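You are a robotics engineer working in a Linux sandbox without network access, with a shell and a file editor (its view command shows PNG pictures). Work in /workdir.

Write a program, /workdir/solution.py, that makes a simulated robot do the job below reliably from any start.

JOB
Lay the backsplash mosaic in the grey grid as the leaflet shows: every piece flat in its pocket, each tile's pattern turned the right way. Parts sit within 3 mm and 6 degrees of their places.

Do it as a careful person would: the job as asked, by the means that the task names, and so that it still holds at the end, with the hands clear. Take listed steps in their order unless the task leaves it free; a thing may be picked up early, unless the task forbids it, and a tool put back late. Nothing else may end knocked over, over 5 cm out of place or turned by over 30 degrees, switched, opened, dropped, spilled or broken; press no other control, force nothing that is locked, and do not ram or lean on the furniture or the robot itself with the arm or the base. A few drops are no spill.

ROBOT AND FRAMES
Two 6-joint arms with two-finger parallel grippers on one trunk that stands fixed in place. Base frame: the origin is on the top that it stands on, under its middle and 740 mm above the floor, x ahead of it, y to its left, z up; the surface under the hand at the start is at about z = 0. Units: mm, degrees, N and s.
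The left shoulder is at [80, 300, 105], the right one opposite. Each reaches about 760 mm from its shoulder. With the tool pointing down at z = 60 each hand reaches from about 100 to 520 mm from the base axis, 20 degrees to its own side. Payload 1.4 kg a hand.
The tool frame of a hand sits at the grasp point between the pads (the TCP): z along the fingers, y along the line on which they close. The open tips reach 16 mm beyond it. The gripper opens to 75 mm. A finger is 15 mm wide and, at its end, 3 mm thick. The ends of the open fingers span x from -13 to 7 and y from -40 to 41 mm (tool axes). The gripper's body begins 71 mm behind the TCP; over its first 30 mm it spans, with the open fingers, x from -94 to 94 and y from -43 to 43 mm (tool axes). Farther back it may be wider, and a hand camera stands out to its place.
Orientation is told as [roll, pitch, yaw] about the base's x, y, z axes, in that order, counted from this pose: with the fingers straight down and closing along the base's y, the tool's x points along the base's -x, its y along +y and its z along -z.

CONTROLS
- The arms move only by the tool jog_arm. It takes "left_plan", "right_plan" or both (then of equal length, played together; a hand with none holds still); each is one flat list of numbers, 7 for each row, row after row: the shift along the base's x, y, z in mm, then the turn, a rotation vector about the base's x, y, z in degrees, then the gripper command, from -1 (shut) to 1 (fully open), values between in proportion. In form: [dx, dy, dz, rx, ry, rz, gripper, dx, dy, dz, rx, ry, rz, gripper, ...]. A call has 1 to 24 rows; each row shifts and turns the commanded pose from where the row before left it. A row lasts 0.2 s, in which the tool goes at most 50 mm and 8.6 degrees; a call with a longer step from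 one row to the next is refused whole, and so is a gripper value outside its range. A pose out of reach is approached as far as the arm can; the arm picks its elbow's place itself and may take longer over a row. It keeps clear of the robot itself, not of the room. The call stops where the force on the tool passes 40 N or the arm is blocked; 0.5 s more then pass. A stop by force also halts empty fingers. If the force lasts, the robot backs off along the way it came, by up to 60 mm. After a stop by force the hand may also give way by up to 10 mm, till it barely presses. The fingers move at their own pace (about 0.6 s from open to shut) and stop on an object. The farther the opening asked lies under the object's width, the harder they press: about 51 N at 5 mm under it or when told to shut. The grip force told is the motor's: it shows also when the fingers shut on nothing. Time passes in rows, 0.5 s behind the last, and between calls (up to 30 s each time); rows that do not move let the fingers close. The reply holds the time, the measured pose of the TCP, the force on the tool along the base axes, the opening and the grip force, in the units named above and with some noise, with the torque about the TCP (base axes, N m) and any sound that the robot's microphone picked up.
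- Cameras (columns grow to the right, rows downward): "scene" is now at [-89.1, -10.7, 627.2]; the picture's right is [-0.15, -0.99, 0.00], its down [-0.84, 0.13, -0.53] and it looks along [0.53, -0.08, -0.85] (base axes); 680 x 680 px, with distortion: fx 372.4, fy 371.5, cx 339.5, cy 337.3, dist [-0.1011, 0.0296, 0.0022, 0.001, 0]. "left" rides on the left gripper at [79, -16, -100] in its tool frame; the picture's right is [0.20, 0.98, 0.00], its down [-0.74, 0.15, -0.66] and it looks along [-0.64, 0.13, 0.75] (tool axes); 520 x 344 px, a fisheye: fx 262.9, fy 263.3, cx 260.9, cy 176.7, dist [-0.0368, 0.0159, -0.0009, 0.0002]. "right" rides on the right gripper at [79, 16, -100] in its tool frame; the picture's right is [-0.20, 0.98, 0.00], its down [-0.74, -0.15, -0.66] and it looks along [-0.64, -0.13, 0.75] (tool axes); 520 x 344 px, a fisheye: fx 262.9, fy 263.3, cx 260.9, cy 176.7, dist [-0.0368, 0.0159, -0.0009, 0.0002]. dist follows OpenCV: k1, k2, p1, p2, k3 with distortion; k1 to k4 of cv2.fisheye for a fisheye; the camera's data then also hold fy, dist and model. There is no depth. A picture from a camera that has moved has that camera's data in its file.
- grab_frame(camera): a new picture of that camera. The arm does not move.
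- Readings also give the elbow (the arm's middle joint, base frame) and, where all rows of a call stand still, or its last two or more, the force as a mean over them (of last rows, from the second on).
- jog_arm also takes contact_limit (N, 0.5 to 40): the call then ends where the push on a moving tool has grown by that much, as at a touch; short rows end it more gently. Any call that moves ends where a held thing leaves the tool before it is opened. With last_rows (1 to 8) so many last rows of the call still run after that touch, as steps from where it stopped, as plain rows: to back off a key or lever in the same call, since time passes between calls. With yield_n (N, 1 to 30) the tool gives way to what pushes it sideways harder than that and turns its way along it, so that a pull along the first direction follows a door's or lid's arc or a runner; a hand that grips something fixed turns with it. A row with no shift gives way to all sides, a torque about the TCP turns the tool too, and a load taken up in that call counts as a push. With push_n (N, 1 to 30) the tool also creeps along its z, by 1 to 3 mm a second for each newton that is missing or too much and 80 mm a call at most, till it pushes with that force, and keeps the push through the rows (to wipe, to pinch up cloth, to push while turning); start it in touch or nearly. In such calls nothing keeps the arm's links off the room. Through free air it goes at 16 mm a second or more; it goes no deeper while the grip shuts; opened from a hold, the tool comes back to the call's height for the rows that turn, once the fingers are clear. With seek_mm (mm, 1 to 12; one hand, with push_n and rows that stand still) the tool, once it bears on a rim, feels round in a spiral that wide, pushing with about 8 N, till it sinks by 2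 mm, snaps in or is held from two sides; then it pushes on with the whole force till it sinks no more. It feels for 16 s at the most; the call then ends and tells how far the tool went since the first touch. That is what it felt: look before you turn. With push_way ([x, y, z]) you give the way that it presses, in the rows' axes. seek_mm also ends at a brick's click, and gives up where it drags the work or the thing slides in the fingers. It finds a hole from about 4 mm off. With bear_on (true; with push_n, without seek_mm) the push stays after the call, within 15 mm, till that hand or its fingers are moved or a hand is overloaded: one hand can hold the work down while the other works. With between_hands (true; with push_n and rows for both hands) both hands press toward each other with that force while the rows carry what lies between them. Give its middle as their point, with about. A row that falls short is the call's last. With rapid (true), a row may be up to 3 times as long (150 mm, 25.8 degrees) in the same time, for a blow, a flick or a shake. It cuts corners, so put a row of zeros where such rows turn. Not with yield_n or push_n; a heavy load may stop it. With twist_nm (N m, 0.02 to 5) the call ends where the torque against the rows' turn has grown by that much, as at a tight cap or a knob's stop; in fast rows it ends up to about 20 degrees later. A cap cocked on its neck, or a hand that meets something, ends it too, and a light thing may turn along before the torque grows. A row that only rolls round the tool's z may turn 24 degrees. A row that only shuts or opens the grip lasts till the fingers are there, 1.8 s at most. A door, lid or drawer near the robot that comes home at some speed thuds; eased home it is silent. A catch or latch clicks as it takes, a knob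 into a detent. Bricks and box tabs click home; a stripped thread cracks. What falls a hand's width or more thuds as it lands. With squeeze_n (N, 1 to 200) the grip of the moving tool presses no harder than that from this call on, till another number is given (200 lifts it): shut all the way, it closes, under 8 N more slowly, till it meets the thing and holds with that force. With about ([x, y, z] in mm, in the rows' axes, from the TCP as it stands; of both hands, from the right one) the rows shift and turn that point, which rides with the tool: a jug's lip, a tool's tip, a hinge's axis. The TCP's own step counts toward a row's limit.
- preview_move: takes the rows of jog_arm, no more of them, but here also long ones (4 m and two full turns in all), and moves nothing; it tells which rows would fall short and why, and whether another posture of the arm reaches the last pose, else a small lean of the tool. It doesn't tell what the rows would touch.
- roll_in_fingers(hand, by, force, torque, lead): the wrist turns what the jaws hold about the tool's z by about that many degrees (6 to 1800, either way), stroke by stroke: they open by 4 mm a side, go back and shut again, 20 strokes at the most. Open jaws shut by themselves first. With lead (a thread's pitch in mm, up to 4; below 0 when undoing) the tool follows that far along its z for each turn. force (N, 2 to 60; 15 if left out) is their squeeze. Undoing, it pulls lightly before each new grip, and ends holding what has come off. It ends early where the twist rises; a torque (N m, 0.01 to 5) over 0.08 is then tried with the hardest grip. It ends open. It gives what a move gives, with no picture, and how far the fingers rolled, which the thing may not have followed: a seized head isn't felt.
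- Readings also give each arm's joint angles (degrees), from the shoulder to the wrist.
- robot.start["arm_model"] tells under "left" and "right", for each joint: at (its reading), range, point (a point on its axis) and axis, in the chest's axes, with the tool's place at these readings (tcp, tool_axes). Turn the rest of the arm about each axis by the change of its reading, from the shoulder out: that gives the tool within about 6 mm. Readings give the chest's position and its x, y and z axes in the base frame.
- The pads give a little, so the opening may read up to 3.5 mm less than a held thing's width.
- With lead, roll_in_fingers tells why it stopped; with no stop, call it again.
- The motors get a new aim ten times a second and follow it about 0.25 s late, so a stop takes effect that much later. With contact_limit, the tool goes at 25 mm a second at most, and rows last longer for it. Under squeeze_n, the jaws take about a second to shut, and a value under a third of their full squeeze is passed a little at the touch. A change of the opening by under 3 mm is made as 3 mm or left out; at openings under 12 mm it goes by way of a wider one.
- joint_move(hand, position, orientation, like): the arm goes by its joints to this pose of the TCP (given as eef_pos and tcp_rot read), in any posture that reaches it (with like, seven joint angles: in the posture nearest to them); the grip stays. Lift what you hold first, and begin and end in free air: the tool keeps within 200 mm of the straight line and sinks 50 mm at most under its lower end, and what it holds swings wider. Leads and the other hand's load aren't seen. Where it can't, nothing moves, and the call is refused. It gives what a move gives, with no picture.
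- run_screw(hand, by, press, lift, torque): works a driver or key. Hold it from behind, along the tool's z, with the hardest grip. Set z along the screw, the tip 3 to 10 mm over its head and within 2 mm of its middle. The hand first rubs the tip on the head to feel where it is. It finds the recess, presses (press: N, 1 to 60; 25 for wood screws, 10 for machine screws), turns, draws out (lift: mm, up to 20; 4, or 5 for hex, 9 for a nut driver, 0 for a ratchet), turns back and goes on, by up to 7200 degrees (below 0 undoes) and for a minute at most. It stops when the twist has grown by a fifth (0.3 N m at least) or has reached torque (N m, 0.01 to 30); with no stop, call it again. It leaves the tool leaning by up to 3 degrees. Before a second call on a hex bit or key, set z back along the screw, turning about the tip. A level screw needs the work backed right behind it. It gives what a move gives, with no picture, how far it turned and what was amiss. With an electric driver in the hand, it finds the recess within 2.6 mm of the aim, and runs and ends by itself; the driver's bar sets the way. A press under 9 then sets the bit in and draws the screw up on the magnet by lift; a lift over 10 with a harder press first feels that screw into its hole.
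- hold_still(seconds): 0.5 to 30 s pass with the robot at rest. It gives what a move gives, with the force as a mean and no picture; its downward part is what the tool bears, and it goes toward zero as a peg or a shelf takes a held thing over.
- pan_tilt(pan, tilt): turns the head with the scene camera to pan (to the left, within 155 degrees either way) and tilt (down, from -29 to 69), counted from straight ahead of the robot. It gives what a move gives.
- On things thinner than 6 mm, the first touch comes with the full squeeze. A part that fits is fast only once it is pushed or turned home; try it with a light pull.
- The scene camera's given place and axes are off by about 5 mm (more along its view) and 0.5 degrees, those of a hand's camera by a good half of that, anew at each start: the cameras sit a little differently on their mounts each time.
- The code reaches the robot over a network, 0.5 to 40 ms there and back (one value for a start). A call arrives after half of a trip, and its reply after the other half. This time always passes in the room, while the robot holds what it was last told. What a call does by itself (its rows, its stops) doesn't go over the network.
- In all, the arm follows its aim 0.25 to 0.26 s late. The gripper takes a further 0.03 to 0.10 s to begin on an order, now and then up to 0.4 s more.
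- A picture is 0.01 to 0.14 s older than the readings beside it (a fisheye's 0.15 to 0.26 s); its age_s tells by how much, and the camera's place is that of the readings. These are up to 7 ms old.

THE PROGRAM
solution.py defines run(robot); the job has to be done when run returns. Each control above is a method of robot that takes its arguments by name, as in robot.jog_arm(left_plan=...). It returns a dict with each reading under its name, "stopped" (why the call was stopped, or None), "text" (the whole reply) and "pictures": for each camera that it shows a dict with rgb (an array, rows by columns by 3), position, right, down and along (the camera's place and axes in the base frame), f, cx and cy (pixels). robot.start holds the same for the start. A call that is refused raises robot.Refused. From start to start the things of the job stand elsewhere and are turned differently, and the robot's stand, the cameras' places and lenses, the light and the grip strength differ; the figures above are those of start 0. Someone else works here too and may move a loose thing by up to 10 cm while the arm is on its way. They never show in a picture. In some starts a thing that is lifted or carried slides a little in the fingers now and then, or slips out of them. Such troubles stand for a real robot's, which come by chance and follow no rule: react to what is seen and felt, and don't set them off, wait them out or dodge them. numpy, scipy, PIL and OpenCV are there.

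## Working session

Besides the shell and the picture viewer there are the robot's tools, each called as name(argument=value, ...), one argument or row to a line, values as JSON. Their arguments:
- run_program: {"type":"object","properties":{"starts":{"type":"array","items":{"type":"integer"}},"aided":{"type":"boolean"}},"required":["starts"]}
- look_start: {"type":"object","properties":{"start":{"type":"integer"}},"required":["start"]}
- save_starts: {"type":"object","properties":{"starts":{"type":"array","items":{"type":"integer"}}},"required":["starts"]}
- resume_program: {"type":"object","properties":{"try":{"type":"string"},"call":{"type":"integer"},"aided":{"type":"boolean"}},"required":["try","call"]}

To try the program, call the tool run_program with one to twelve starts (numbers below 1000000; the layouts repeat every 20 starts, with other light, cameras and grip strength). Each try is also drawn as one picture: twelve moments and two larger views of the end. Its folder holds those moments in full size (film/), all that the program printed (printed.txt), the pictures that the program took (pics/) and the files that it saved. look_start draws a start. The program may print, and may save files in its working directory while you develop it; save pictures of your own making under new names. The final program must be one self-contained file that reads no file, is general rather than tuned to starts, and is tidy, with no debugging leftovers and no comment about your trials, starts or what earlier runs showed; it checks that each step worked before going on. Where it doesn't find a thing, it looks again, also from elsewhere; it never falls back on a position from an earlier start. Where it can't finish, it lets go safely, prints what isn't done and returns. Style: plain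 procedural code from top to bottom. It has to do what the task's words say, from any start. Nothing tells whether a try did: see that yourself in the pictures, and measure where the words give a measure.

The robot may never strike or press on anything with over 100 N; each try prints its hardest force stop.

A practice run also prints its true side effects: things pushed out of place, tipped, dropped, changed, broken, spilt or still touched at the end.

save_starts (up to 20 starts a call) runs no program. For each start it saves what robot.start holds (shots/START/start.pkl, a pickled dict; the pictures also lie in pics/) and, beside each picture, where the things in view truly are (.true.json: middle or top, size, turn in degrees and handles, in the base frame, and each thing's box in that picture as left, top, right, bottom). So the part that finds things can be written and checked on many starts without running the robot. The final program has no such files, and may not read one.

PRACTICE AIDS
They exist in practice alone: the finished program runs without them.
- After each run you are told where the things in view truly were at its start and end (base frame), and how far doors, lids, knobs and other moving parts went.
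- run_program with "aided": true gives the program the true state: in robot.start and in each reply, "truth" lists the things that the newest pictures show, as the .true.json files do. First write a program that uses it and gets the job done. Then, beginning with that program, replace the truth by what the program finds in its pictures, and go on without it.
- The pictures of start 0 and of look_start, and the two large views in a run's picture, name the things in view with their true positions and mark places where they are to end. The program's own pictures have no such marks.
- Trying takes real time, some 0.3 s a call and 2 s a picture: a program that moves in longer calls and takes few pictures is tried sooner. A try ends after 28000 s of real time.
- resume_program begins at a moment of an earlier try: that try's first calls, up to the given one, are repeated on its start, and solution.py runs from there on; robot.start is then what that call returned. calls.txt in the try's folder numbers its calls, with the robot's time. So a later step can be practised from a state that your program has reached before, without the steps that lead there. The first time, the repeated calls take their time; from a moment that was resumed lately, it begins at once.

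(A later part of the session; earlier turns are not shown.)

```bash
cd /workdir && cat src/c_arm.py
```

```text
# ---------------------------------------------------------------- the arms

def make_arm(start, name):
    """An arm's state. Its errors are: 7 links by 6, sag and slack of 6 joints, and 6 that hold only locally."""
    model, chest = start['arm_model'][name], np.array(start['chest position'])
    home = pose_with_axes(chest + model['tcp'], model['tool_axes'])
    axes = unit(np.array(model['axis'])[JOINTS])
    sigmas = np.r_[8, 8, 8, 1.5, 1.5, 1.5, np.tile([2, 2, 2, 1.5, 1.5, 1.5], 6), [1] * 6, [0.06] * 6, [0] * 6]
    arm = dict(name=name, side=1 if name == 'left' else -1, home=home, axes=axes,
               points=np.vstack([chest + np.array(model['point'])[JOINTS], home[:3, 3]]),
               at=np.array(model['at'])[JOINTS], limits=np.array(model['range'])[JOINTS],
               senses=np.sign([axes[0, 2], -axes[5] @ home[:3, 2]]), covariance=spread(*sigmas),
               play=np.zeros(6), bias=np.zeros(6), opening=OPEN, held=None, mount=None, parked=False, ready=False)
    arm['limits'][2, 0] += 12
    set_errors(arm, np.r_[np.zeros(48), [0.08] * 6, np.zeros(6)])
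    take_readings(arm, start)
    arm['aim'], arm['q_seen'], arm['command'] = arm['q'], arm['q'], chain(arm, arm['q'])[0]
    return arm


def set_errors(arm, errors):
    links = errors[:42].reshape(7, 6) + np.outer(np.arange(7) == 6, errors[54:])
    arm['errors'], arm['links'] = errors, [motion_about(p, e) for p, e in zip(arm['points'], links)]


def chain(arm, q, links=(np.eye(4),) * 7):
    """The tool's pose at these joint angles, and how it changes with the joints and with the links' errors."""
    turns = Rotation.from_rotvec(arm['axes'] * np.radians(q - arm['at'])[:, None]).as_matrix()
    joints = np.tile(np.eye(4), (6, 1, 1))
    joints[:, :3, :3] = turns
    joints[:, :3, 3] = arm['points'][:6] - np.einsum('kij,kj->ki', turns, arm['points'][:6])
    frames = [links[0]]
    for joint, link in zip(joints, links[1:]):
        frames.append(frames[-1] @ joint @ link)
    pose, frames = frames[-1] @ arm['home'], np.array(frames)
    axes = frames[:, :3, :3].transpose(0, 2, 1)
    levers = pose[:3, 3] - np.einsum('kij,kj->ki', frames[:, :3, :3], arm['points']) - frames[:, :3, 3]
    by_links = np.zeros((7, 6, 6))
    by_links[:, :3, :3] = by_links[:, 3:, 3:] = axes
    by_links[:, 3:, :3] = np.radians(np.cross(axes, levers[:, None]))
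    by_joints = np.einsum('kij,ki->jk', by_links[:6, 3:], arm['axes'])
    return pose, by_joints, by_links.reshape(42, 6).T


def true_chain(arm, q, play=np.zeros(6)):
    """Like chain, for the arm as calibrated; the last part is how the pose changes with all the errors."""
    load, errors = chain(arm, q)[1][2] / 5, arm['errors']
    pose, by_joints, by_links = chain(arm, q + errors[42:48] * load - errors[48:54] * play, arm['links'])
    return pose, by_joints, np.c_[by_links, by_joints * load, -by_joints * play, by_links[:, 36:]]


def tool_pose(arm):
    return true_chain(arm, arm['q'], arm['play'])[0]


def solve(arm, goal, q=None, model=true_chain):
    """The joint angles for a pose of the tool, or None."""
    if q is None:
        x, y = goal[:2, 3] - arm['points'][0, :2]
        bearing = np.degrees(np.arctan2(y, x))
        roll = wrapped(np.degrees(np.arctan2(-goal[0, 1], goal[1, 1])) - bearing)
        q = np.array([bearing * arm['senses'][0], 25, 80, 70, 90, roll * arm['senses'][1]])
    for _ in range(15):
        pose, by_joints, _ = model(arm, q)
        error = difference(goal, pose)
        if np.abs(error).max() < 0.01:
            return q
        step = np.linalg.solve(by_joints.T @ by_joints + 1e-4 * np.eye(6), by_joints.T @ error)
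        q = q + step * min(1, 25 / np.abs(step).max())
    return None


def nearest(arm, goal, q, limits):
    """Joint angles near q and within these limits for a pose of the tool. If there are none, its turn gives way."""
    weights = np.diag([1, 1, 1, 0.2, 0.2, 0.2])
    for _ in range(5):
        pose, by_joints, _ = true_chain(arm, q)
        wanted = np.r_[weights @ difference(goal, pose), np.zeros(6)]
        q = q + lsq_linear(np.vstack([weights @ by_joints, 0.05 * np.eye(6)]), wanted, limits.T - q, 'bvls').x
    return q


def take_readings(arm, reply):
    """Note where the arm stands. The pose is told more finely than the joint angles, so they are taken from it."""
    name = arm['name']
    pose = pose_of(reply[name + '_eef_pos'])
    pose[:3, :3] = Rotation.from_euler('xyz', reply[name + '_tcp_rot'], degrees=True).as_matrix() @ DOWN
    coarse = np.array(reply[name + '_joint angles'])[JOINTS]
    fine = solve(arm, pose, coarse, chain)
    arm['q'], arm['gap'] = coarse if fine is None else fine, reply[name + '_finger_gap']


def rows_through(arm, aims):
    """The plan of a jog through these joint angles, and the pose that it leaves commanded.

    The robot rounds each row, so the rows are rounded here and the rest is carried over.
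    """
    command, rows = arm['command'], []
    for q in aims:
        row = difference(chain(arm, q)[0], command).round(1)
        command = motion_about(command[:3, 3], row) @ command
        rows += [*map(float, row), float(2 * arm['opening'] / OPEN - 1)]
    return {arm['name'] + '_plan': rows}, command


def jog(job, arm, aims, rest):
    """Command these joint angles and rest for some rows. False if the arm was stopped or fell short."""
    steps = [arm['aim']]
    for q in aims:
        row = difference(chain(arm, q)[0], chain(arm, steps[-1])[0])
        count = int(max(np.linalg.norm(row[:3]) / 30, np.linalg.norm(row[3:]) / 7)) + 1
        steps += list(np.linspace(steps[-1], q, count + 1)[1:])
    steps += [steps[-1]] * rest
    for first in range(1, len(steps), 24):
        part, before = steps[first:first + 24], arm['q']
        plan, command = rows_through(arm, part)
        try:
            reply = job['robot'].jog_arm(**plan)
        except job['robot'].Refused:
            print('   REFUSED', plan)  # DEBUG
            return False
        take_readings(arm, reply)
        # A call that ends early leaves the arm commanded to where it stands.
        ended = reply['stopped'] or 'out of reach' in reply['text']
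        arrived = not ended and np.abs(part[-1] - arm['q']).max() < 5
        note_jog(arm, before, part, reply, arrived)  # DEBUG
        # The slack in each joint lies to the side that the joint last came from.
        for q in part if arrived else ():
            follower = np.clip(before, q - 1.5 * LAG, q + 1.5 * LAG)
            arm['play'], before = np.clip(arm['play'] + (follower - before) / 0.1, -1, 1), follower
        arm['play'] = np.clip(arm['play'] + (arm['q'] - before) / 0.3, -1, 1)
        arm['aim'], arm['command'] = (arm['q'], chain(arm, arm['q'])[0]) if ended else (part[-1], command)
        arm['parked'] = False
        if not arrived:
            break
    if arm['held']:
        arm['held']['pose'] = tool_pose(arm) @ inverse(arm['held']['grip'])
    return arrived


def anchor(job, arm):
    """Command the present aim outright. Jogs only add up, and each one that ends early leaves a little doubt."""
    pose = chain(arm, arm['aim'])[0]
    turn = Rotation.from_matrix(pose[:3, :3] @ DOWN).as_euler('xyz', degrees=True)
    try:
        reply = job['robot'].joint_move(hand=arm['name'], position=pose[:3, 3].tolist(), orientation=turn.tolist(),
                                        like=np.insert(arm['aim'], 2, 0).tolist())
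    except job['robot'].Refused:
        print('   ANCHOR REFUSED')  # DEBUG
        return
    take_readings(arm, reply)
    arm['command'] = pose


def corners_of(kind):
    """A piece's four lower corners, in its own frame."""
    return np.array([(i / 2, j / 2, -1) for i in (-1, 1) for j in (-1, 1)]) * SIZE[kind]


def hand_points(gap):
    """Points all over the fingers' slides, the gripper's body and the camera, in tool axes."""
    parts = (np.array(FINGER_SLIDE) + (0, gap / 2, 0), np.array(HAND_BODY))
    return np.vstack([filled(np.vstack([part, part * (1, -1, 1)]), 7) for part in parts])


def intrusion(job, tool, gap):
    """How far the hand reaches into the room that is kept free before the leaflet and beside it."""
    if len(job['things']) < 2:
        return -np.inf
    depths = []
    for points, before, beside in ((hand_points(gap), 8, 10), (np.vstack(finger_hulls(gap)), 6, 6)):
        _, y, z = apply(inverse(job['things'][1]['pose']) @ tool, points).T
        depths.append(np.minimum(before - z, np.maximum(beside + LEAFLET[1] - np.abs(y), -40 - z)).max())
    return max(depths)


def strain(job, arm, tool, gap):
    """How awkward a pose of the tool is for the arm: infinite if it is out of reach or the hand has no room."""
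    if np.linalg.norm(tool[:2, 3] - arm['points'][0, :2]) > 620:
        return np.inf
    low = apply(tool, hand_points(gap))
    low = low[low[:, 2] < 50]
    if len(low) and np.min(low[:, 2] - heights_under(low, job['things'])) < 6:
        return np.inf
    crowding = intrusion(job, tool, gap)
    q = solve(arm, tool) if crowding < 6 else None
    if q is None:
        return np.inf
    room = np.minimum(q - arm['limits'][:, 0], arm['limits'][:, 1] - q)
    if room.min() < 3:
        return np.inf
    # The camera and the gripper's flanks have to keep away from the arm's own foot.
    parts = apply(tool, ((79, -16 * arm['side'], -100), (0, 42, -45), (0, -42, -45))) - np.r_[arm['points'][0, :2], 105]
    from_foot = np.linalg.norm(np.maximum(parts, (-np.inf, -np.inf, 0)), axis=1).min()
    nearness = np.maximum([q[2] - 132, 95 - from_foot, crowding + 12, crowding], 0) @ (0.3, 0.6, 0.3, 3)
    return np.sum((np.array([10, 10, 30, 6, 10, 10]) / room) ** 2) + nearness


def clear_of_leaflet(job, arm, poses):
    """These poses drawn back from the leaflet, with more at either end so that the hand backs away before it swings."""
    points, held = np.vstack([hand_points(arm['opening']), *finger_hulls(arm['opening'])]), arm['held']
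    if held:
        points = np.vstack([points, apply(inverse(held['grip']), corners_of(held['kind']))])
    to_leaflet = inverse(job['things'][1]['pose'])
    needed = np.clip([28 - 1.2 * apply(to_leaflet @ pose, points)[:, 2].min() for pose in poses], 0, 120)
    rows = np.arange(len(poses))
    backs = (needed - 8 * np.abs(rows - rows[:, None])).max(1)
    steps = [(poses[0], back) for back in np.arange(0, backs[0], 10)] + list(zip(poses, backs))
    steps += [(poses[-1], back) for back in np.arange(0, backs[-1], 8)[::-1]]
    return [pose_of((-back, 0, 0)) @ pose for pose, back in steps]


def route(job, arm, goal):
    """Joint angles, row by row, that swing the tool round the arm's foot to the goal; None if there are none."""
    here, end, foot = tool_pose(arm), solve(arm, goal), np.r_[arm['points'][0, :2], 0]
    if end is None:
        return None
    swing = (end - arm['q'])[[0, 5]] @ arm['senses']
    rest = difference(pose_of(turn=(0, 0, -swing)) @ goal, here)[3:]
    polar = [np.array([np.arctan2(y, x), np.hypot(x, y), z]) for x, y, z in (here[:3, 3] - foot, goal[:3, 3] - foot)]
    span = max(np.linalg.norm(goal[:3, 3] - here[:3, 3]) / 20, (here[2, 3] - goal[2, 3]) / 8,
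               (abs(swing) + np.linalg.norm(rest)) / 5.5)
    poses, path = [], [arm['q']]
    for share in np.linspace(0, 1, int(span + 2.7)):
        share -= 0.07 * np.sin(2 * np.pi * share)
        angle, radius, height = polar[0] + share * (polar[1] - polar[0])
        pose = pose_of(turn=(0, 0, share * swing)) @ pose_of(turn=share * rest) @ here
        pose[:3, 3] = foot + (radius * np.cos(angle), radius * np.sin(angle), height)
        poses.append(pose)
    wide_move = np.linalg.norm((goal - here)[:2, 3]) > 30 or abs(swing) > 10
    if job['things'] and wide_move and min(here[2, 3], goal[2, 3]) > 58:
        poses = clear_of_leaflet(job, arm, poses)
    limits = arm['limits'] + (1.5, -1.5)
    limits[2, 0] = max(limits[2, 0], min(35, arm['q'][2], end[2]))
    for pose in poses[1:-1]:
        path.append(nearest(arm, pose, path[-1], limits))
    return path[1:] + [np.clip(end, *limits.T)]


def move(job, arm, goal, opening=None, rest=0):
    """Take the tool to a pose, to within a millimetre or two."""
    arm['opening'] = arm['opening'] if opening is None else opening
    path = route(job, arm, goal)
    if path is None:
        return False
    last_leg = path[-1] - ([arm['q']] * 3 + path)[-4]
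    lead = arm['bias'] * 0.5 + np.clip(last_leg / 0.3, -1, 1) * LAG
    return jog(job, arm, [q + lead for q in path], rest)


def settle(job, arm, goal, within):
    """Come down onto a pose close by; False if something is in the way.

    The joints always come from the same side, so that friction always costs the same.
    """
    q = solve(arm, goal, arm['q'])
    if q is None:
        return False
    by_joints = chain(arm, q)[1]
    up = np.linalg.solve(by_joints, (0, 0, 4, 0, 0, 0))
    way = -np.sign(up)
    # The foot and the wrist come from opposite sides, so that the tool hardly strays sideways.
    way[[0, 4, 5]] = 1, -np.sign(by_joints[:3, 0] @ by_joints[:3, 4]), 1
    back = -way * np.maximum(np.abs(up), 2.5 * LAG + 0.25)
    high = 0
    for attempt in range(10):
        aim = q + way * (LAG + arm['errors'][48:54]) + arm['bias']
        if not jog(job, arm, [aim + share * back for share in (1, 1, 0.6, 0.25, 0)], 2):
            return False
        arm['play'] = way
        error = difference(goal, tool_pose(arm))
        note_settle(arm, q, way, error)  # DEBUG
        high = high + 1 if error[2] < -2 else 0
        if high > 1 or error[2] < -3.5 or np.linalg.norm(error[:2]) > 4:
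            jog(job, arm, [aim + back], 1)
            return False
        step = np.clip(np.linalg.solve(by_joints, error), -0.4, 0.4)
        arm['bias'] = np.clip(arm['bias'] + (0.5 if attempt else 0.4) * step, -1, 1)
        if np.abs(error / (1, 1, 1.8, 1.2, 1.2, 0.9)).max() < within * (1 + 0.08 * attempt):
            break
    return True


def set_fingers(job, arm, opening):
    arm['opening'] = opening
    return jog(job, arm, [arm['aim']], 2)


def pointing_down(place, yaw, lean=0):
    """A pose of the tool. With a positive lean the fingers point to the camera's side."""
    pose = level_pose(place, yaw) @ pose_of(turn=(0, lean, 0))
    pose[:3, :3] = pose[:3, :3] @ DOWN
    return pose


def rise(job, arm, height):
    """Lift the tool straight up to at least this height."""
    here = tool_pose(arm)
    return here[2, 3] > height - 3 or move(job, arm, raised(here, height - here[2, 3]))


def park(job, arm):
    """Swing the arm out to its own side, clear of the work and of the head's view."""
    yaw = 110 * arm['side']
    place = apply(level_pose(arm['points'][0] * (1, 1, 0), yaw), (300, 0, 170))
    for height in (100, 140):
        if not arm['parked']:
            rise(job, arm, height)
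            arm['parked'] = move(job, arm, pointing_down(place, yaw, -20), OPEN)


def make_room(job, arm):
    for other in job['arms']:
        if other is not arm:
            park(job, other)


def take_picture(job, camera):
    reply = job['robot'].grab_frame(camera=camera)
    view = view_of(reply['pictures'][camera])
    view['truth'] = job['truth'] = reply.get('truth')  # DEBUG
    job['shots'] = view['number'] = job.get('shots', 0) + 1  # DEBUG
    return view


def landmarks(job):
    """The indices of the grid and of the tiles and strips that lie in it."""
    return [i for i, thing in enumerate(job['things']) if i == 0 or thing.get('pocket') and thing['kind'] not in CORNERS]


def look(job, arm):
    """A picture of the hand's camera, after which the arm's calibration is renewed on what shows of the grid."""
    view = take_picture(job, arm['name'])
    mask_hand(view, arm['mount'], arm['gap'])
    view['located'] = recalibrate(job, arm, view, 0.65) or recalibrate(job, arm, view, 0.7, 3)
    if arm['held']:
        arm['held']['pose'] = tool_pose(arm) @ inverse(arm['held']['grip'])
    return view


def recalibrate(job, arm, view, needed, doubt=0):
    """One step of a Kalman filter on the arm's errors. Sets the view's pose; False if the grid wasn't made out."""
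    kept = np.r_[np.ones(54), [0.9 * np.exp(-np.abs(arm['q'] - arm['q_seen']).max() / 8)] * 6]
    set_errors(arm, arm['errors'] * kept)
    local = np.r_[np.zeros(54), [0.7] * 3, [0.15] * 3]
    arm['covariance'] = arm['covariance'] * np.outer(kept, kept) + spread(*local * np.sqrt(1 - kept ** 2))
    arm['q_seen'], covariance = arm['q'], arm['covariance'] + spread(*2 * doubt * local)
    pose, _, by_errors = true_chain(arm, arm['q'], arm['play'])
    view['pose'], expected = pose @ arm['mount'], by_errors @ covariance @ by_errors.T
    sigma = np.sqrt(np.diag(expected))
    reaches = [r for r in (40, 28, 18, 10) if r < 4 * sigma[:3].max() + 8 * sigma[3:].max()] + [6, 3, 2]
    best = None
    for x, y in ((0, 0), (1, 1), (1, -1), (-1, 1), (-1, -1)):
        start = 1.3 * sigma * (x, y, 0, 0, 0, 0)
        fit = align_things([view], job['things'], landmarks(job), pose[:3, 3], expected, reaches, start)
        if fit and fit['count'] > 70 and (not best or fit['share'] > best['share']):
            best = fit
        if not fit or fit['share'] > 0.85 or len(reaches) == 3:
            break
    note('grid', view, best or fit, job, arm)  # DEBUG
    if not best or best['share'] < needed:
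        return False
    gain = covariance @ by_errors.T @ np.linalg.inv(expected)
    arm['covariance'] = covariance - gain @ (expected - best['covariance']) @ gain.T
    for _ in range(3):
        set_errors(arm, arm['errors'] + gain @ difference(inverse(best['motion']) @ pose, tool_pose(arm)))
    view['pose'] = tool_pose(arm) @ arm['mount']
    return True


def tour(job, arm, count):
    """Take the hand to so many places from which its camera sees the grid, and halt at each."""
    grid, side = job['things'][0]['pose'], arm['side']
    stations = ((0, 20, 115, 0, -10), (-30, 70, 90, -45, -5), (20, 90, 95, -90, -15), (50, 40, 85, 10, -15),
                (-50, 0, 80, -20, 0), (-10, 60, 100, 40, -5), (0, 100, 110, -60, -20), (-40, 100, 100, 0, -10))
    make_room(job, arm)
    rise(job, arm, 75)
    for x, y, z, yaw, lean in stations:
        place = apply(grid, (x, side * y, 0)) * (1, 1, 0) + (0, 0, z)
        poses = [pointing_down(place + (0, side * out, 0), side * yaw, lean) for out in range(0, 151, 30)]
        poses = [pose for pose in poses if strain(job, arm, pose, OPEN) < 12]
        if poses and count and move(job, arm, poses[0], OPEN, 3):
            count -= 1
            yield


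def calibrate(job, arm):
    """Look at the grid from several sides; find the camera's place on the hand and the arm's errors."""
    shots = [(take_picture(job, arm['name']), arm['q'], arm['play']) for _ in tour(job, arm, 6)]
    if len(shots) < 3:
        return False
    view, q, _ = shots[0]
    nominal = inverse(chain(arm, q)[0]) @ view['pose']
    steady = dict(view, image=np.median([shot[0]['image'] for shot in shots], axis=0))
    mounts = (find_mount(picture, nominal) for picture in [steady] + [shot[0] for shot in shots])
    arm['mount'] = next((mount for mount in mounts if mount is not None), nominal)
    # A view that was matched wrongly makes the others fail, so each is tried as the first.
    trials = []
    for first in range(len(shots)):
        trial, left = dict(arm), shots[first:] + shots[:first]
        for shot in left * 2:
            view, trial['q'], trial['play'] = shot
            mask_hand(view, arm['mount'], OPEN)
            if any(shot is other for other in left) and recalibrate(job, trial, view, 0.8):
                left = [other for other in left if other is not shot]
        trials.append((len(left), first, trial))
        if not left:
            break
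    unmatched, _, trial = min(trials)
    arm.update(trial, q=arm['q'], play=arm['play'])
    print('calibrated', arm['name'], [t[0] for t in trials], len(shots), difference(arm['mount'], nominal))  # DEBUG
    return len(shots) - unmatched >= 3
```

```bash
cd /workdir && sed -n 1,380p src/d_job.py
```

```text
# ---------------------------------------------------------------- finding the things

def pieces(job):
    return job['things'][2:]


def upright(kind):
    return 'corner' if kind in CORNERS else kind


def loose(job, kind=None):
    return [piece for piece in pieces(job) if not piece['pocket'] and kind in (None, upright(piece['kind']))]


def others(job, piece):
    return [thing for thing in job['things'] if thing is not piece]


def missing(job, kind):
    return sum(p['kind'] == kind for p in job['pockets']) - sum(upright(p['kind']) == kind for p in pieces(job))


def give_up_on(job, piece):
    """Forget a piece that isn't where it seemed to be, and distrust that place."""
    job['doubts'].append((upright(piece['kind']), piece['pose'][:2, 3]))
    job['things'] = others(job, piece)


def overlap(a, b):
    """The larger of the shares by which two pieces cover each other, seen from above."""
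    def covered(one, other):
        points = apply(inverse(other['pose']) @ one['pose'], footprint(one['kind']))
        return np.mean((np.abs(points[:, :2]) < np.array(SIZE[other['kind']][:2]) / 2 + 3).all(1))

    return max(covered(a, b), covered(b, a))


def in_grid(job, piece):
    points = apply(inverse(job['things'][0]['pose']) @ piece['pose'], footprint(piece['kind']))
    return (np.abs(points[:, :2]) < GRID_OUTSIDE).all(1).any()


def ready_arms(job):
    return [arm for arm in job['arms'] if arm['ready']]


def head_views(job):
    """Pictures of the head's camera: first as it stood at the start, then turned to either side."""
    make_room(job, None)
    pan, tilt = job['robot'].start['head pan, tilt']
    for turn in (0, -25, 25):
        job['robot'].pan_tilt(pan=pan + turn, tilt=tilt)
        job['robot'].hold_still(seconds=0.5)
        view = take_picture(job, 'scene')
        if job['things']:
            fit = align_things([view], job['things'], landmarks(job), view['pose'][:3, 3],
                               spread(6, 6, 6, 0.6, 0.6, 0.6), (8, 5, 3, 2))
            note('head', view, fit, job)  # DEBUG
            if fit and fit['share'] > 0.6:
                view['pose'] = inverse(fit['motion']) @ view['pose']
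        yield view


def hand_views(job):
    """Pictures of the hands' cameras from all over the board."""
    for arm in ready_arms(job):
        make_room(job, arm)
        rise(job, arm, 120)
        for x, y in ((-90, 450), (90, 450), (90, 250), (-90, 250), (-90, 50), (90, 50)):
            place = apply(job['things'][0]['pose'], (x, y * arm['side'], 120 - FLOOR))
            poses = [pointing_down(place, yaw, -20) for yaw in range(-90, 91, 30)]
            pose = min(poses, key=lambda pose: strain(job, arm, pose, OPEN))
            if strain(job, arm, pose, OPEN) < 12 and move(job, arm, pose, OPEN, 2):
                yield look(job, arm)


def find_grid(job):
    """Find the grid and the leaflet that leans behind it."""
    for view in head_views(job):
        for score, pose in search(view, 'grid', np.array([300, 0, FLOOR]), 300)[:1]:
            fit = align_things([view], [dict(kind='grid', pose=pose)], [0], pose[:3, 3],
                               spread(8, 8, 8, 0.3, 0.3, 3), (5, 3, 2, 2))
            if score < 0.6 or not fit or fit['share'] < 0.6:
                continue
            # The camera's place is least sure along its view; the grid's known height settles it.
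            seen, along = fit['motion'] @ pose, view['pose'][:3, 2]
            grid = level_pose(seen[:3, 3] + along * (FLOOR - seen[2, 3]) / along[2], yaw_of(seen))
            view['pose'], leaflets = grid @ inverse(seen) @ view['pose'], []
            for y in range(-120, 121, 40):
                foot = grid @ pose_of((BOARD_OUTSIDE[0] + 18, y, LEAFLET_FOOT - FLOOR), (0, -LEAFLET_TILT, 0))
                guess = foot @ pose_of((LEAFLET[0], 0, 0))
                fit = align_things([view], [dict(kind='leaflet', pose=guess)], [0], guess[:3, 3],
                                   spread(20, 30, 0.1, 0.1, 0.1, 2), (14, 8, 4, 3, 2))
                leaflets += [(fit['share'], fit['motion'] @ guess)] if fit else []
            share, leaflet = max(leaflets, key=lambda match: match[0], default=(0, None))
            print('grid', grid[:3, 3], yaw_of(grid), 'leaflet', share, apply(inverse(grid) @ leaflet, (-150, 0, 0)))  # DEBUG
            if share > 0.3:
                job['things'] = [dict(kind='grid', pose=grid), dict(kind='leaflet', pose=leaflet)]
                return True
    return False


def collect(job, view):
    """Add those of the missing pieces that show in this picture."""
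    grid, leaflet = job['things'][:2]
    eye, found = view['pose'][:3, 3], []
    for kind in (kind for kind in SIZE if missing(job, kind)):
        top = (BOARD if kind == 'corner' else STAND) + SIZE[kind][2] - FLOOR
        for centre in ((x, y, top) for x in (-150, 30, 210) for y in range(-450, 451, 180)):
            for score, pose in search(view, kind, apply(grid['pose'], centre), 92):
                place = apply(inverse(grid['pose']), pose[:3, 3])
                doubts = sum(k == kind and np.linalg.norm(p - pose[:2, 3]) < 20 for k, p in job['doubts'])
                doubts += trace(eye, unit(pose[None, :3, 3] - eye), [leaflet])[0][0] == 0
                doubts += np.max(np.abs(place[:2]) - BOARD_OUTSIDE) > 40
                if kind == 'corner' and np.max(np.abs(place[:2]) - BOARD_OUTSIDE) > 2:
                    pose[:3, 3] += (pose[:3, 3] - eye) * BOARD / (eye[2] - pose[2, 3])
                found.append((score - 0.1 * doubts, dict(kind=kind, pose=pose, pocket=None, tried=[], examined=False)))
    for score, piece in sorted(found, key=lambda match: -match[0]):
        clash = any(overlap(piece, p) > (0.3 if not p['pocket'] or COLOUR[p['kind']] == COLOUR[piece['kind']] else 0.9)
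                    for p in pieces(job))
        if score > 0.55 and missing(job, piece['kind']) and not clash:
            job['things'].append(piece)
            print('  survey', piece['kind'], round(score, 2), piece['pose'][:2, 3].round(), round(yaw_of(piece['pose'])))  # DEBUG


def survey(job, kinds):
    """Look for the missing pieces of these kinds: with the head's camera, then with those of the hands."""
    for views in (head_views, hand_views):
        for view in views(job):
            collect(job, view)
            if not any(missing(job, kind) for kind in kinds):
                return


def refine(views, things, kind, pose, covariance, reaches=()):
    """Align a piece among these things from this pose on. Gives its pose and the share of its edges that were found."""
    if kind in CORNERS:
        return note_corner(kind, views, things, pose, align_corner(views, things, kind, pose, covariance))  # DEBUG
        return align_corner(views, things, kind, pose, covariance)
    fit = align_things(views, things + [dict(kind=kind, pose=pose)], [len(things)], pose[:3, 3], covariance, reaches)
    note(kind, views, fit, dict(things=things), start=pose)  # DEBUG
    return (fit['motion'] @ pose, fit['share']) if fit else (pose, 0)


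def put_on_ground(view, things, kind, pose, height):
    """A piece's distance is the least sure part of its pose: if it lies about level on something, that settles it.

    In doubt, it is still at the height at which it was last seen.
    """
    eye, choices = view['pose'][:3, 3], []
    for level in (0, BOARD, FLOOR, STAND):
        lift = level + SIZE[kind][2] - pose[2, 3]
        flat = level_pose(pose[:3, 3] + (pose[:3, 3] - eye) * lift / (pose[2, 3] - eye[2]), yaw_of(pose))
        under = np.median(heights_under(apply(flat, footprint(kind)), things))
        if abs(under - (BOARD if level == STAND else level)) < 1:
            choices.append((abs(lift) + 0.4 * abs(flat[2, 3] - height), abs(lift), level, flat))
    _, lift, _, flat = min(choices, default=(0, np.inf, 0, None))
    if lift > (3 if kind in TILES else 7) or tilt_of(pose) > (3 if kind in TILES else 6):
        return pose, 0
    return refine([view], things, kind, flat, spread(2, 2, 0.7 if kind in TILES else 0.2, 0.3, 0.3, 2), (3, 2, 2))


def candidates_in(job, view, piece):
    """The likeliest level poses of a piece in a picture of the hand, at or near where it was last seen."""
    kind, place = piece['kind'], piece['pose'][:3, 3]
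    twins = [p for p in others(job, piece) if COLOUR[p['kind']] == COLOUR[kind]]
    matches = [(score - 0.001 * np.linalg.norm(pose[:3, 3] - place), pose) for score, pose in search(view, kind, place, 115)
               if all(overlap(dict(piece, pose=pose), twin) < 0.7 for twin in twins)]
    return sorted(matches, key=lambda match: -match[0])[:3]


def mistaken(job, views, piece):
    """Whether the pictures show that what was taken for a strip of one length is something else."""
    if piece['kind'] not in STRIPS or in_grid(job, piece):
        return False
    print('   faults', [strip_faults(view, piece['kind'], piece['pose']) for view in views])  # DEBUG
    return np.mean([strip_faults(view, piece['kind'], piece['pose']) >= 1 for view in views]) > 0.5


def locate(job, view, piece):
    """Find a piece that lies level in a picture of the hand."""
    kind, things = piece['kind'], others(job, piece)
    for score, guess in candidates_in(job, view, piece):
        free, free_share = refine([view], things, kind, guess, spread(6, 6, 6, 1.5, 1.5, 8), (10, 6, 4, 3, 2, 2))
        pose, share = put_on_ground(view, things, kind, free, piece['pose'][2, 3])
        print('   locate', kind, round(score, 2), round(free_share, 2), difference(free, piece['pose']), free[2, 3].round(1), round(share, 2), pose[2, 3].round(1))  # DEBUG
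        if (score > 0.4 and share > max(0.6, free_share - 0.15) and score + share > 1.25
                and not mistaken(job, [view], dict(piece, pose=pose))):
            piece['pose'] = turned_towards(pose, piece['pose'], SYMMETRY[kind])
            return True
    return False


def look_round(job, arm, place, count):
    """Pictures of a place from up to so many sides."""
    here, stations = tool_pose(arm), []
    for turn in (0, 50, -50, 100, -100, 150, -150):
        yaw = np.degrees(np.arctan2(-here[0, 1], here[1, 1])) + turn
        poses = [(back / 10 + abs(lean) / 10, pointing_down(np.r_[place[0] - back, place[1], max(66, place[2] + 34)], yaw, lean))
                 for back in (0, 40) for lean in (0, -15, 15, -30, 30) if len(stations) < count]
        cost, pose = min(((cost + strain(job, arm, pose, OPEN), pose) for cost, pose in poses
                          if intrusion(job, pose, OPEN) < -8), key=lambda option: option[0], default=(np.inf, None))
        stations += [(turn, pose)] if cost < 18 else []
    if stations:
        make_room(job, arm)
        rise(job, arm, max(64, place[2] + 30))
    return [look(job, arm) for _, pose in sorted(stations) if move(job, arm, pose, OPEN, 2)]


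def corner_fits(views, things, was, pose):
    """Fits of a corner piece that stands or lies on its side, level or tilted. The unlikelier ones are marked down."""
    ground = np.median(heights_under(apply(pose, footprint('corner')), things))
    for kind, turn in (('corner', 0), ('toppled', 0), ('toppled', 90)):
        doubt = (0.15 if ground > BOARD else 0.08 if ground else 0) * (kind == 'toppled' != was)
        flat = level_pose(np.r_[pose[:2, 3], ground + SIZE[kind][2]], yaw_of(pose) + turn)
        flat, share = refine(views, things, kind, flat, spread(3.5, 3.5, 0.3 if ground == FLOOR else 1.5, 0.1, 0.1, 12))
        yield share - doubt, kind, flat
        for guess in (flat, pose @ level_pose((0, 0, 0), turn)):
            tilted, share = refine(views, things, kind, guess, spread(2.5, 2.5, 2.5, 13, 13, 6))
            yield share - doubt - (0.06 if ground > BOARD else 0.15), kind, tilted


def best_fit(views, things, kind, pose):
    """Fit a piece that may lie anyhow near this pose. Gives the share of its edges that were found, its kind and pose."""
    if kind in CORNERS:
        return max(corner_fits(views, things, kind, pose), key=lambda fit: fit[0])
    changes, fits = np.diag([4, 4, 7, 14, 14, 6]), []
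    for change in np.vstack([np.zeros(6), changes, -changes]):
        guess = pose @ pose_of(change[:3], change[3:])
        fitted, share = refine(views, things, kind, guess, spread(4, 4, 4, 7, 7, 6), (7, 5, 3, 2, 2))
        fits.append((share, kind, fitted))
        if share > 0.85:
            break
    return max(fits, key=lambda fit: fit[0])


def sightings(job, views, piece):
    """Likely poses of a piece, best first. Where two pictures show it, the lines of sight tell its height."""
    seen = [(score, pose, view['pose'][:3, 3]) for view in views for score, pose in candidates_in(job, view, piece)[:2]]
    found = [(score, pose) for score, pose, _ in seen if score > 0.4]
    for (score, pose, eye), (other_score, other, other_eye) in combinations(sorted(seen, key=lambda s: -s[0]), 2):
        rays = np.c_[pose[:3, 3] - eye, other_eye - other[:3, 3]]
        lengths = np.linalg.lstsq(rays, other_eye - eye, rcond=None)[0]
        place, gap = eye + lengths[0] * rays[:, 0], other_eye - eye - rays @ lengths
        if np.linalg.norm(gap) < 5 and 5 < place[2] < 65:
            found.append((score + 0.4 * other_score, level_pose(place + gap / 2, yaw_of(pose))))
    poses = []
    for _, pose in sorted(found, key=lambda match: -match[0]):
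        if all(np.abs(difference(pose, turned_towards(p, pose, SYMMETRY[piece['kind']]))).max() > 5 for p in poses):
            poses.append(pose)
    return poses[:4]


def top_first(job, piece, pose):
    """A toppled piece's new pose, with x pointing to its top. A piece tips over the way it moves, or off the board."""
    grid = job['things'][0]['pose']
    place, inner = apply(inverse(grid), pose[:3, 3])[:2], np.array(BOARD_OUTSIDE) - 10
    way = grid[:3, :2] @ (place - np.clip(place, -inner, inner))
    if piece['kind'] == 'toppled' and piece['examined']:
        way = piece['pose'][:3, 0]
    elif not way.any():
        way = (pose - piece['pose'])[:3, 3]
    return pose @ level_pose((0, 0, 0), 180 * (pose[:3, 0] @ way < 0))


def effort(arm, place):
    return np.linalg.norm(arm['points'][0] - place) + 0.3 * np.linalg.norm(tool_pose(arm)[:3, 3] - place)


def examine(job, piece):
    """Look at a piece from several sides and find how it lies. It is forgotten if it isn't found there or nearby."""
    things = others(job, piece)
    for arm in sorted(ready_arms(job), key=lambda arm: effort(arm, piece['pose'][:3, 3])):
        for _ in range(2):
            views = look_round(job, arm, piece['pose'][:3, 3], 5 if piece['kind'] in CORNERS else 3)
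            if len(views) < 2:
                break
            share, kind, pose = best_fit(views, things, piece['kind'], piece['pose'])
            good = 1.1 if kind in CORNERS else 0.75
            for guess in sightings(job, views, piece) if share < good else ():
                if share < good:
                    fit = best_fit(views, things, piece['kind'], guess)
                    share, kind, pose = fit if fit[0] > share + 0.03 else (share, kind, pose)
            moved = np.linalg.norm((pose - piece['pose'])[:2, 3])
            print('   examine', kind, round(share, 2), difference(pose, piece['pose']), pose[:3, 3], round(tilt_of(pose), 1), [v['number'] for v in views], [v['located'] for v in views])  # DEBUG
            tell_truth(job, arm, pose, views)  # DEBUG
            piece.update(kind=kind, pose=top_first(job, piece, pose) if kind == 'toppled' else pose, examined=True)
            if moved < 30:
                if share > 0.6 and not mistaken(job, views, piece):
                    return True
                break
    give_up_on(job, piece)
    return False


# ---------------------------------------------------------------- choosing piece, arm and grip

def wide(job, kind, tool):
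    """The opening at which the fingers leave a piece in full view, or less if the leaflet is too near this grip."""
    gaps = np.linspace(62 if kind in CORNERS else OPEN, SIZE[kind][1] + 14, 4)
    bearable = max(-3, intrusion(job, raised(tool, 14), gaps[-1]) + 1)
    return next(gap for gap in gaps if intrusion(job, raised(tool, 14), gap) <= bearable)


def grip_of(kind, yaw, lean):
    """The tool's pose in a piece's frame. The tips take only its top, and a strip so that an end lies under the camera."""
    depth = (4.0 if kind in TILES else 7.5) - 3.2 * abs(np.sin(np.radians(lean)))
    along = 60 - SIZE[kind][0] / 2 if kind in STRIPS else 0
    return pointing_down(apply(level_pose((0, 0, -depth), yaw), (along, 0, 0)), yaw, lean) @ pose_of(-np.array(TIP))


def tool_on(piece, grip):
    """The tool's pose for a grip. It doesn't follow the sideways tilt of a narrow piece, which the pads will right."""
    tool = piece['pose'] @ grip
    roll = 0 if piece['kind'] in TILES else np.degrees(np.arcsin(tool[2, 1]))
    return motion_about(apply(tool, TIP), np.r_[0, 0, 0, roll * unit(np.cross((0, 0, 1), tool[:3, 1]))]) @ tool


def finger_room(tool, least, most, things):
    """The least height of the fingers above these things while they move between two openings."""
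    points = [(x, side * (gap / 2 + out), z) for side in (-1, 1) for gap in np.linspace(least, most, 4)
              for back, thick, z in ((-8, 4.5, 16), (-15, 6, 6)) for x in np.linspace(back, 7, 5) for out in (1, thick)]
    points = apply(tool, points)
    return np.min(points[:, 2] - heights_under(points, things))


def approach(job, piece, grip):
    """How the fingers get at a piece between its neighbours: the cost, the opening and the tool's pose."""
    width, things, tool = SIZE[piece['kind']][1], others(job, piece), tool_on(piece, grip)
    options = []
    for air in (14, 8, 4):
        lift = max(0, 0.5 - finger_room(tool, width, width + air + 2, things))
        cost = 0.5 * (14 - air) + 2 * lift if lift < (1.5 if piece['kind'] in TILES else 4.6) else np.inf
        options.append((cost, width + air, raised(tool, lift)))
    return min(options, key=lambda option: option[0])


def release_height(job, piece, tool):
    """How far above this pose the tool has to stay for its fingers to open clear of the neighbours."""
    width = SIZE[piece['kind']][1]
    return max(0, 1 - finger_room(tool, width, width + 8, others(job, piece)))


def grip_costs(job, thing, picking):
    """The cost of each grip (arm, lean, yaw) on a loose piece, or on one at the place where it is let go."""
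    kind, costs = thing['kind'], {}
    for yaw, lean in product((0, 90, 180, 270), (0, -7, 7, -14, 14, -22, 22, -30, 30, -38, 38)):
        if SYMMETRY[kind] == 180 and yaw % 180 or kind not in CORNERS and abs(lean) > 30:
            continue
        grip = grip_of(kind, yaw, lean)
        extra, _, tool = approach(job, thing, grip)
        if not picking:
            tool = thing['pose'] @ grip
            extra = 0.3 * release_height(job, thing, tool)
        opening = wide(job, kind, tool)
        for arm in ready_arms(job):
            cost = extra + (lean / 10) ** 2 + 0.2 * (OPEN - opening)
            for height, gap in ((0, SIZE[kind][1] + 14), (14, opening), (HOVER, opening)):
                cost += 0.7 * strain(job, arm, raised(tool, height), gap) if cost < np.inf else 0
            if cost < np.inf:
                costs[arm['name'], lean, yaw] = cost
    return costs


def make_plan(job, cost, piece, key, **goal):
    """A plan to take a piece with a grip (arm, lean, yaw). What has been tried before is less promising."""
    name, lean, yaw = key
    return dict(goal, cost=cost + 3 * len(piece['tried']) + 6 * piece['tried'].count((name, yaw)), piece=piece,
                tag=(name, lean, yaw, round(float(cost), 1)),  # DEBUG
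                key=(name, yaw), grip=grip_of(piece['kind'], yaw, lean),
                arm=next(arm for arm in job['arms'] if arm['name'] == name))


def direct_plans(job, pocket):
    """Ways to fill a pocket, with the piece that suits it when all of its kind are shared out."""
    kind = pocket['kind']
    candidates = [piece for piece in loose(job) if piece['kind'] == kind]
    pockets = [pocket] + [p for p in job['pockets'] if p['kind'] == kind and not p['piece'] and p is not pocket]
    picks = [grip_costs(job, piece, True) for piece in candidates]
    drops = [grip_costs(job, p, False) for p in pockets]
```

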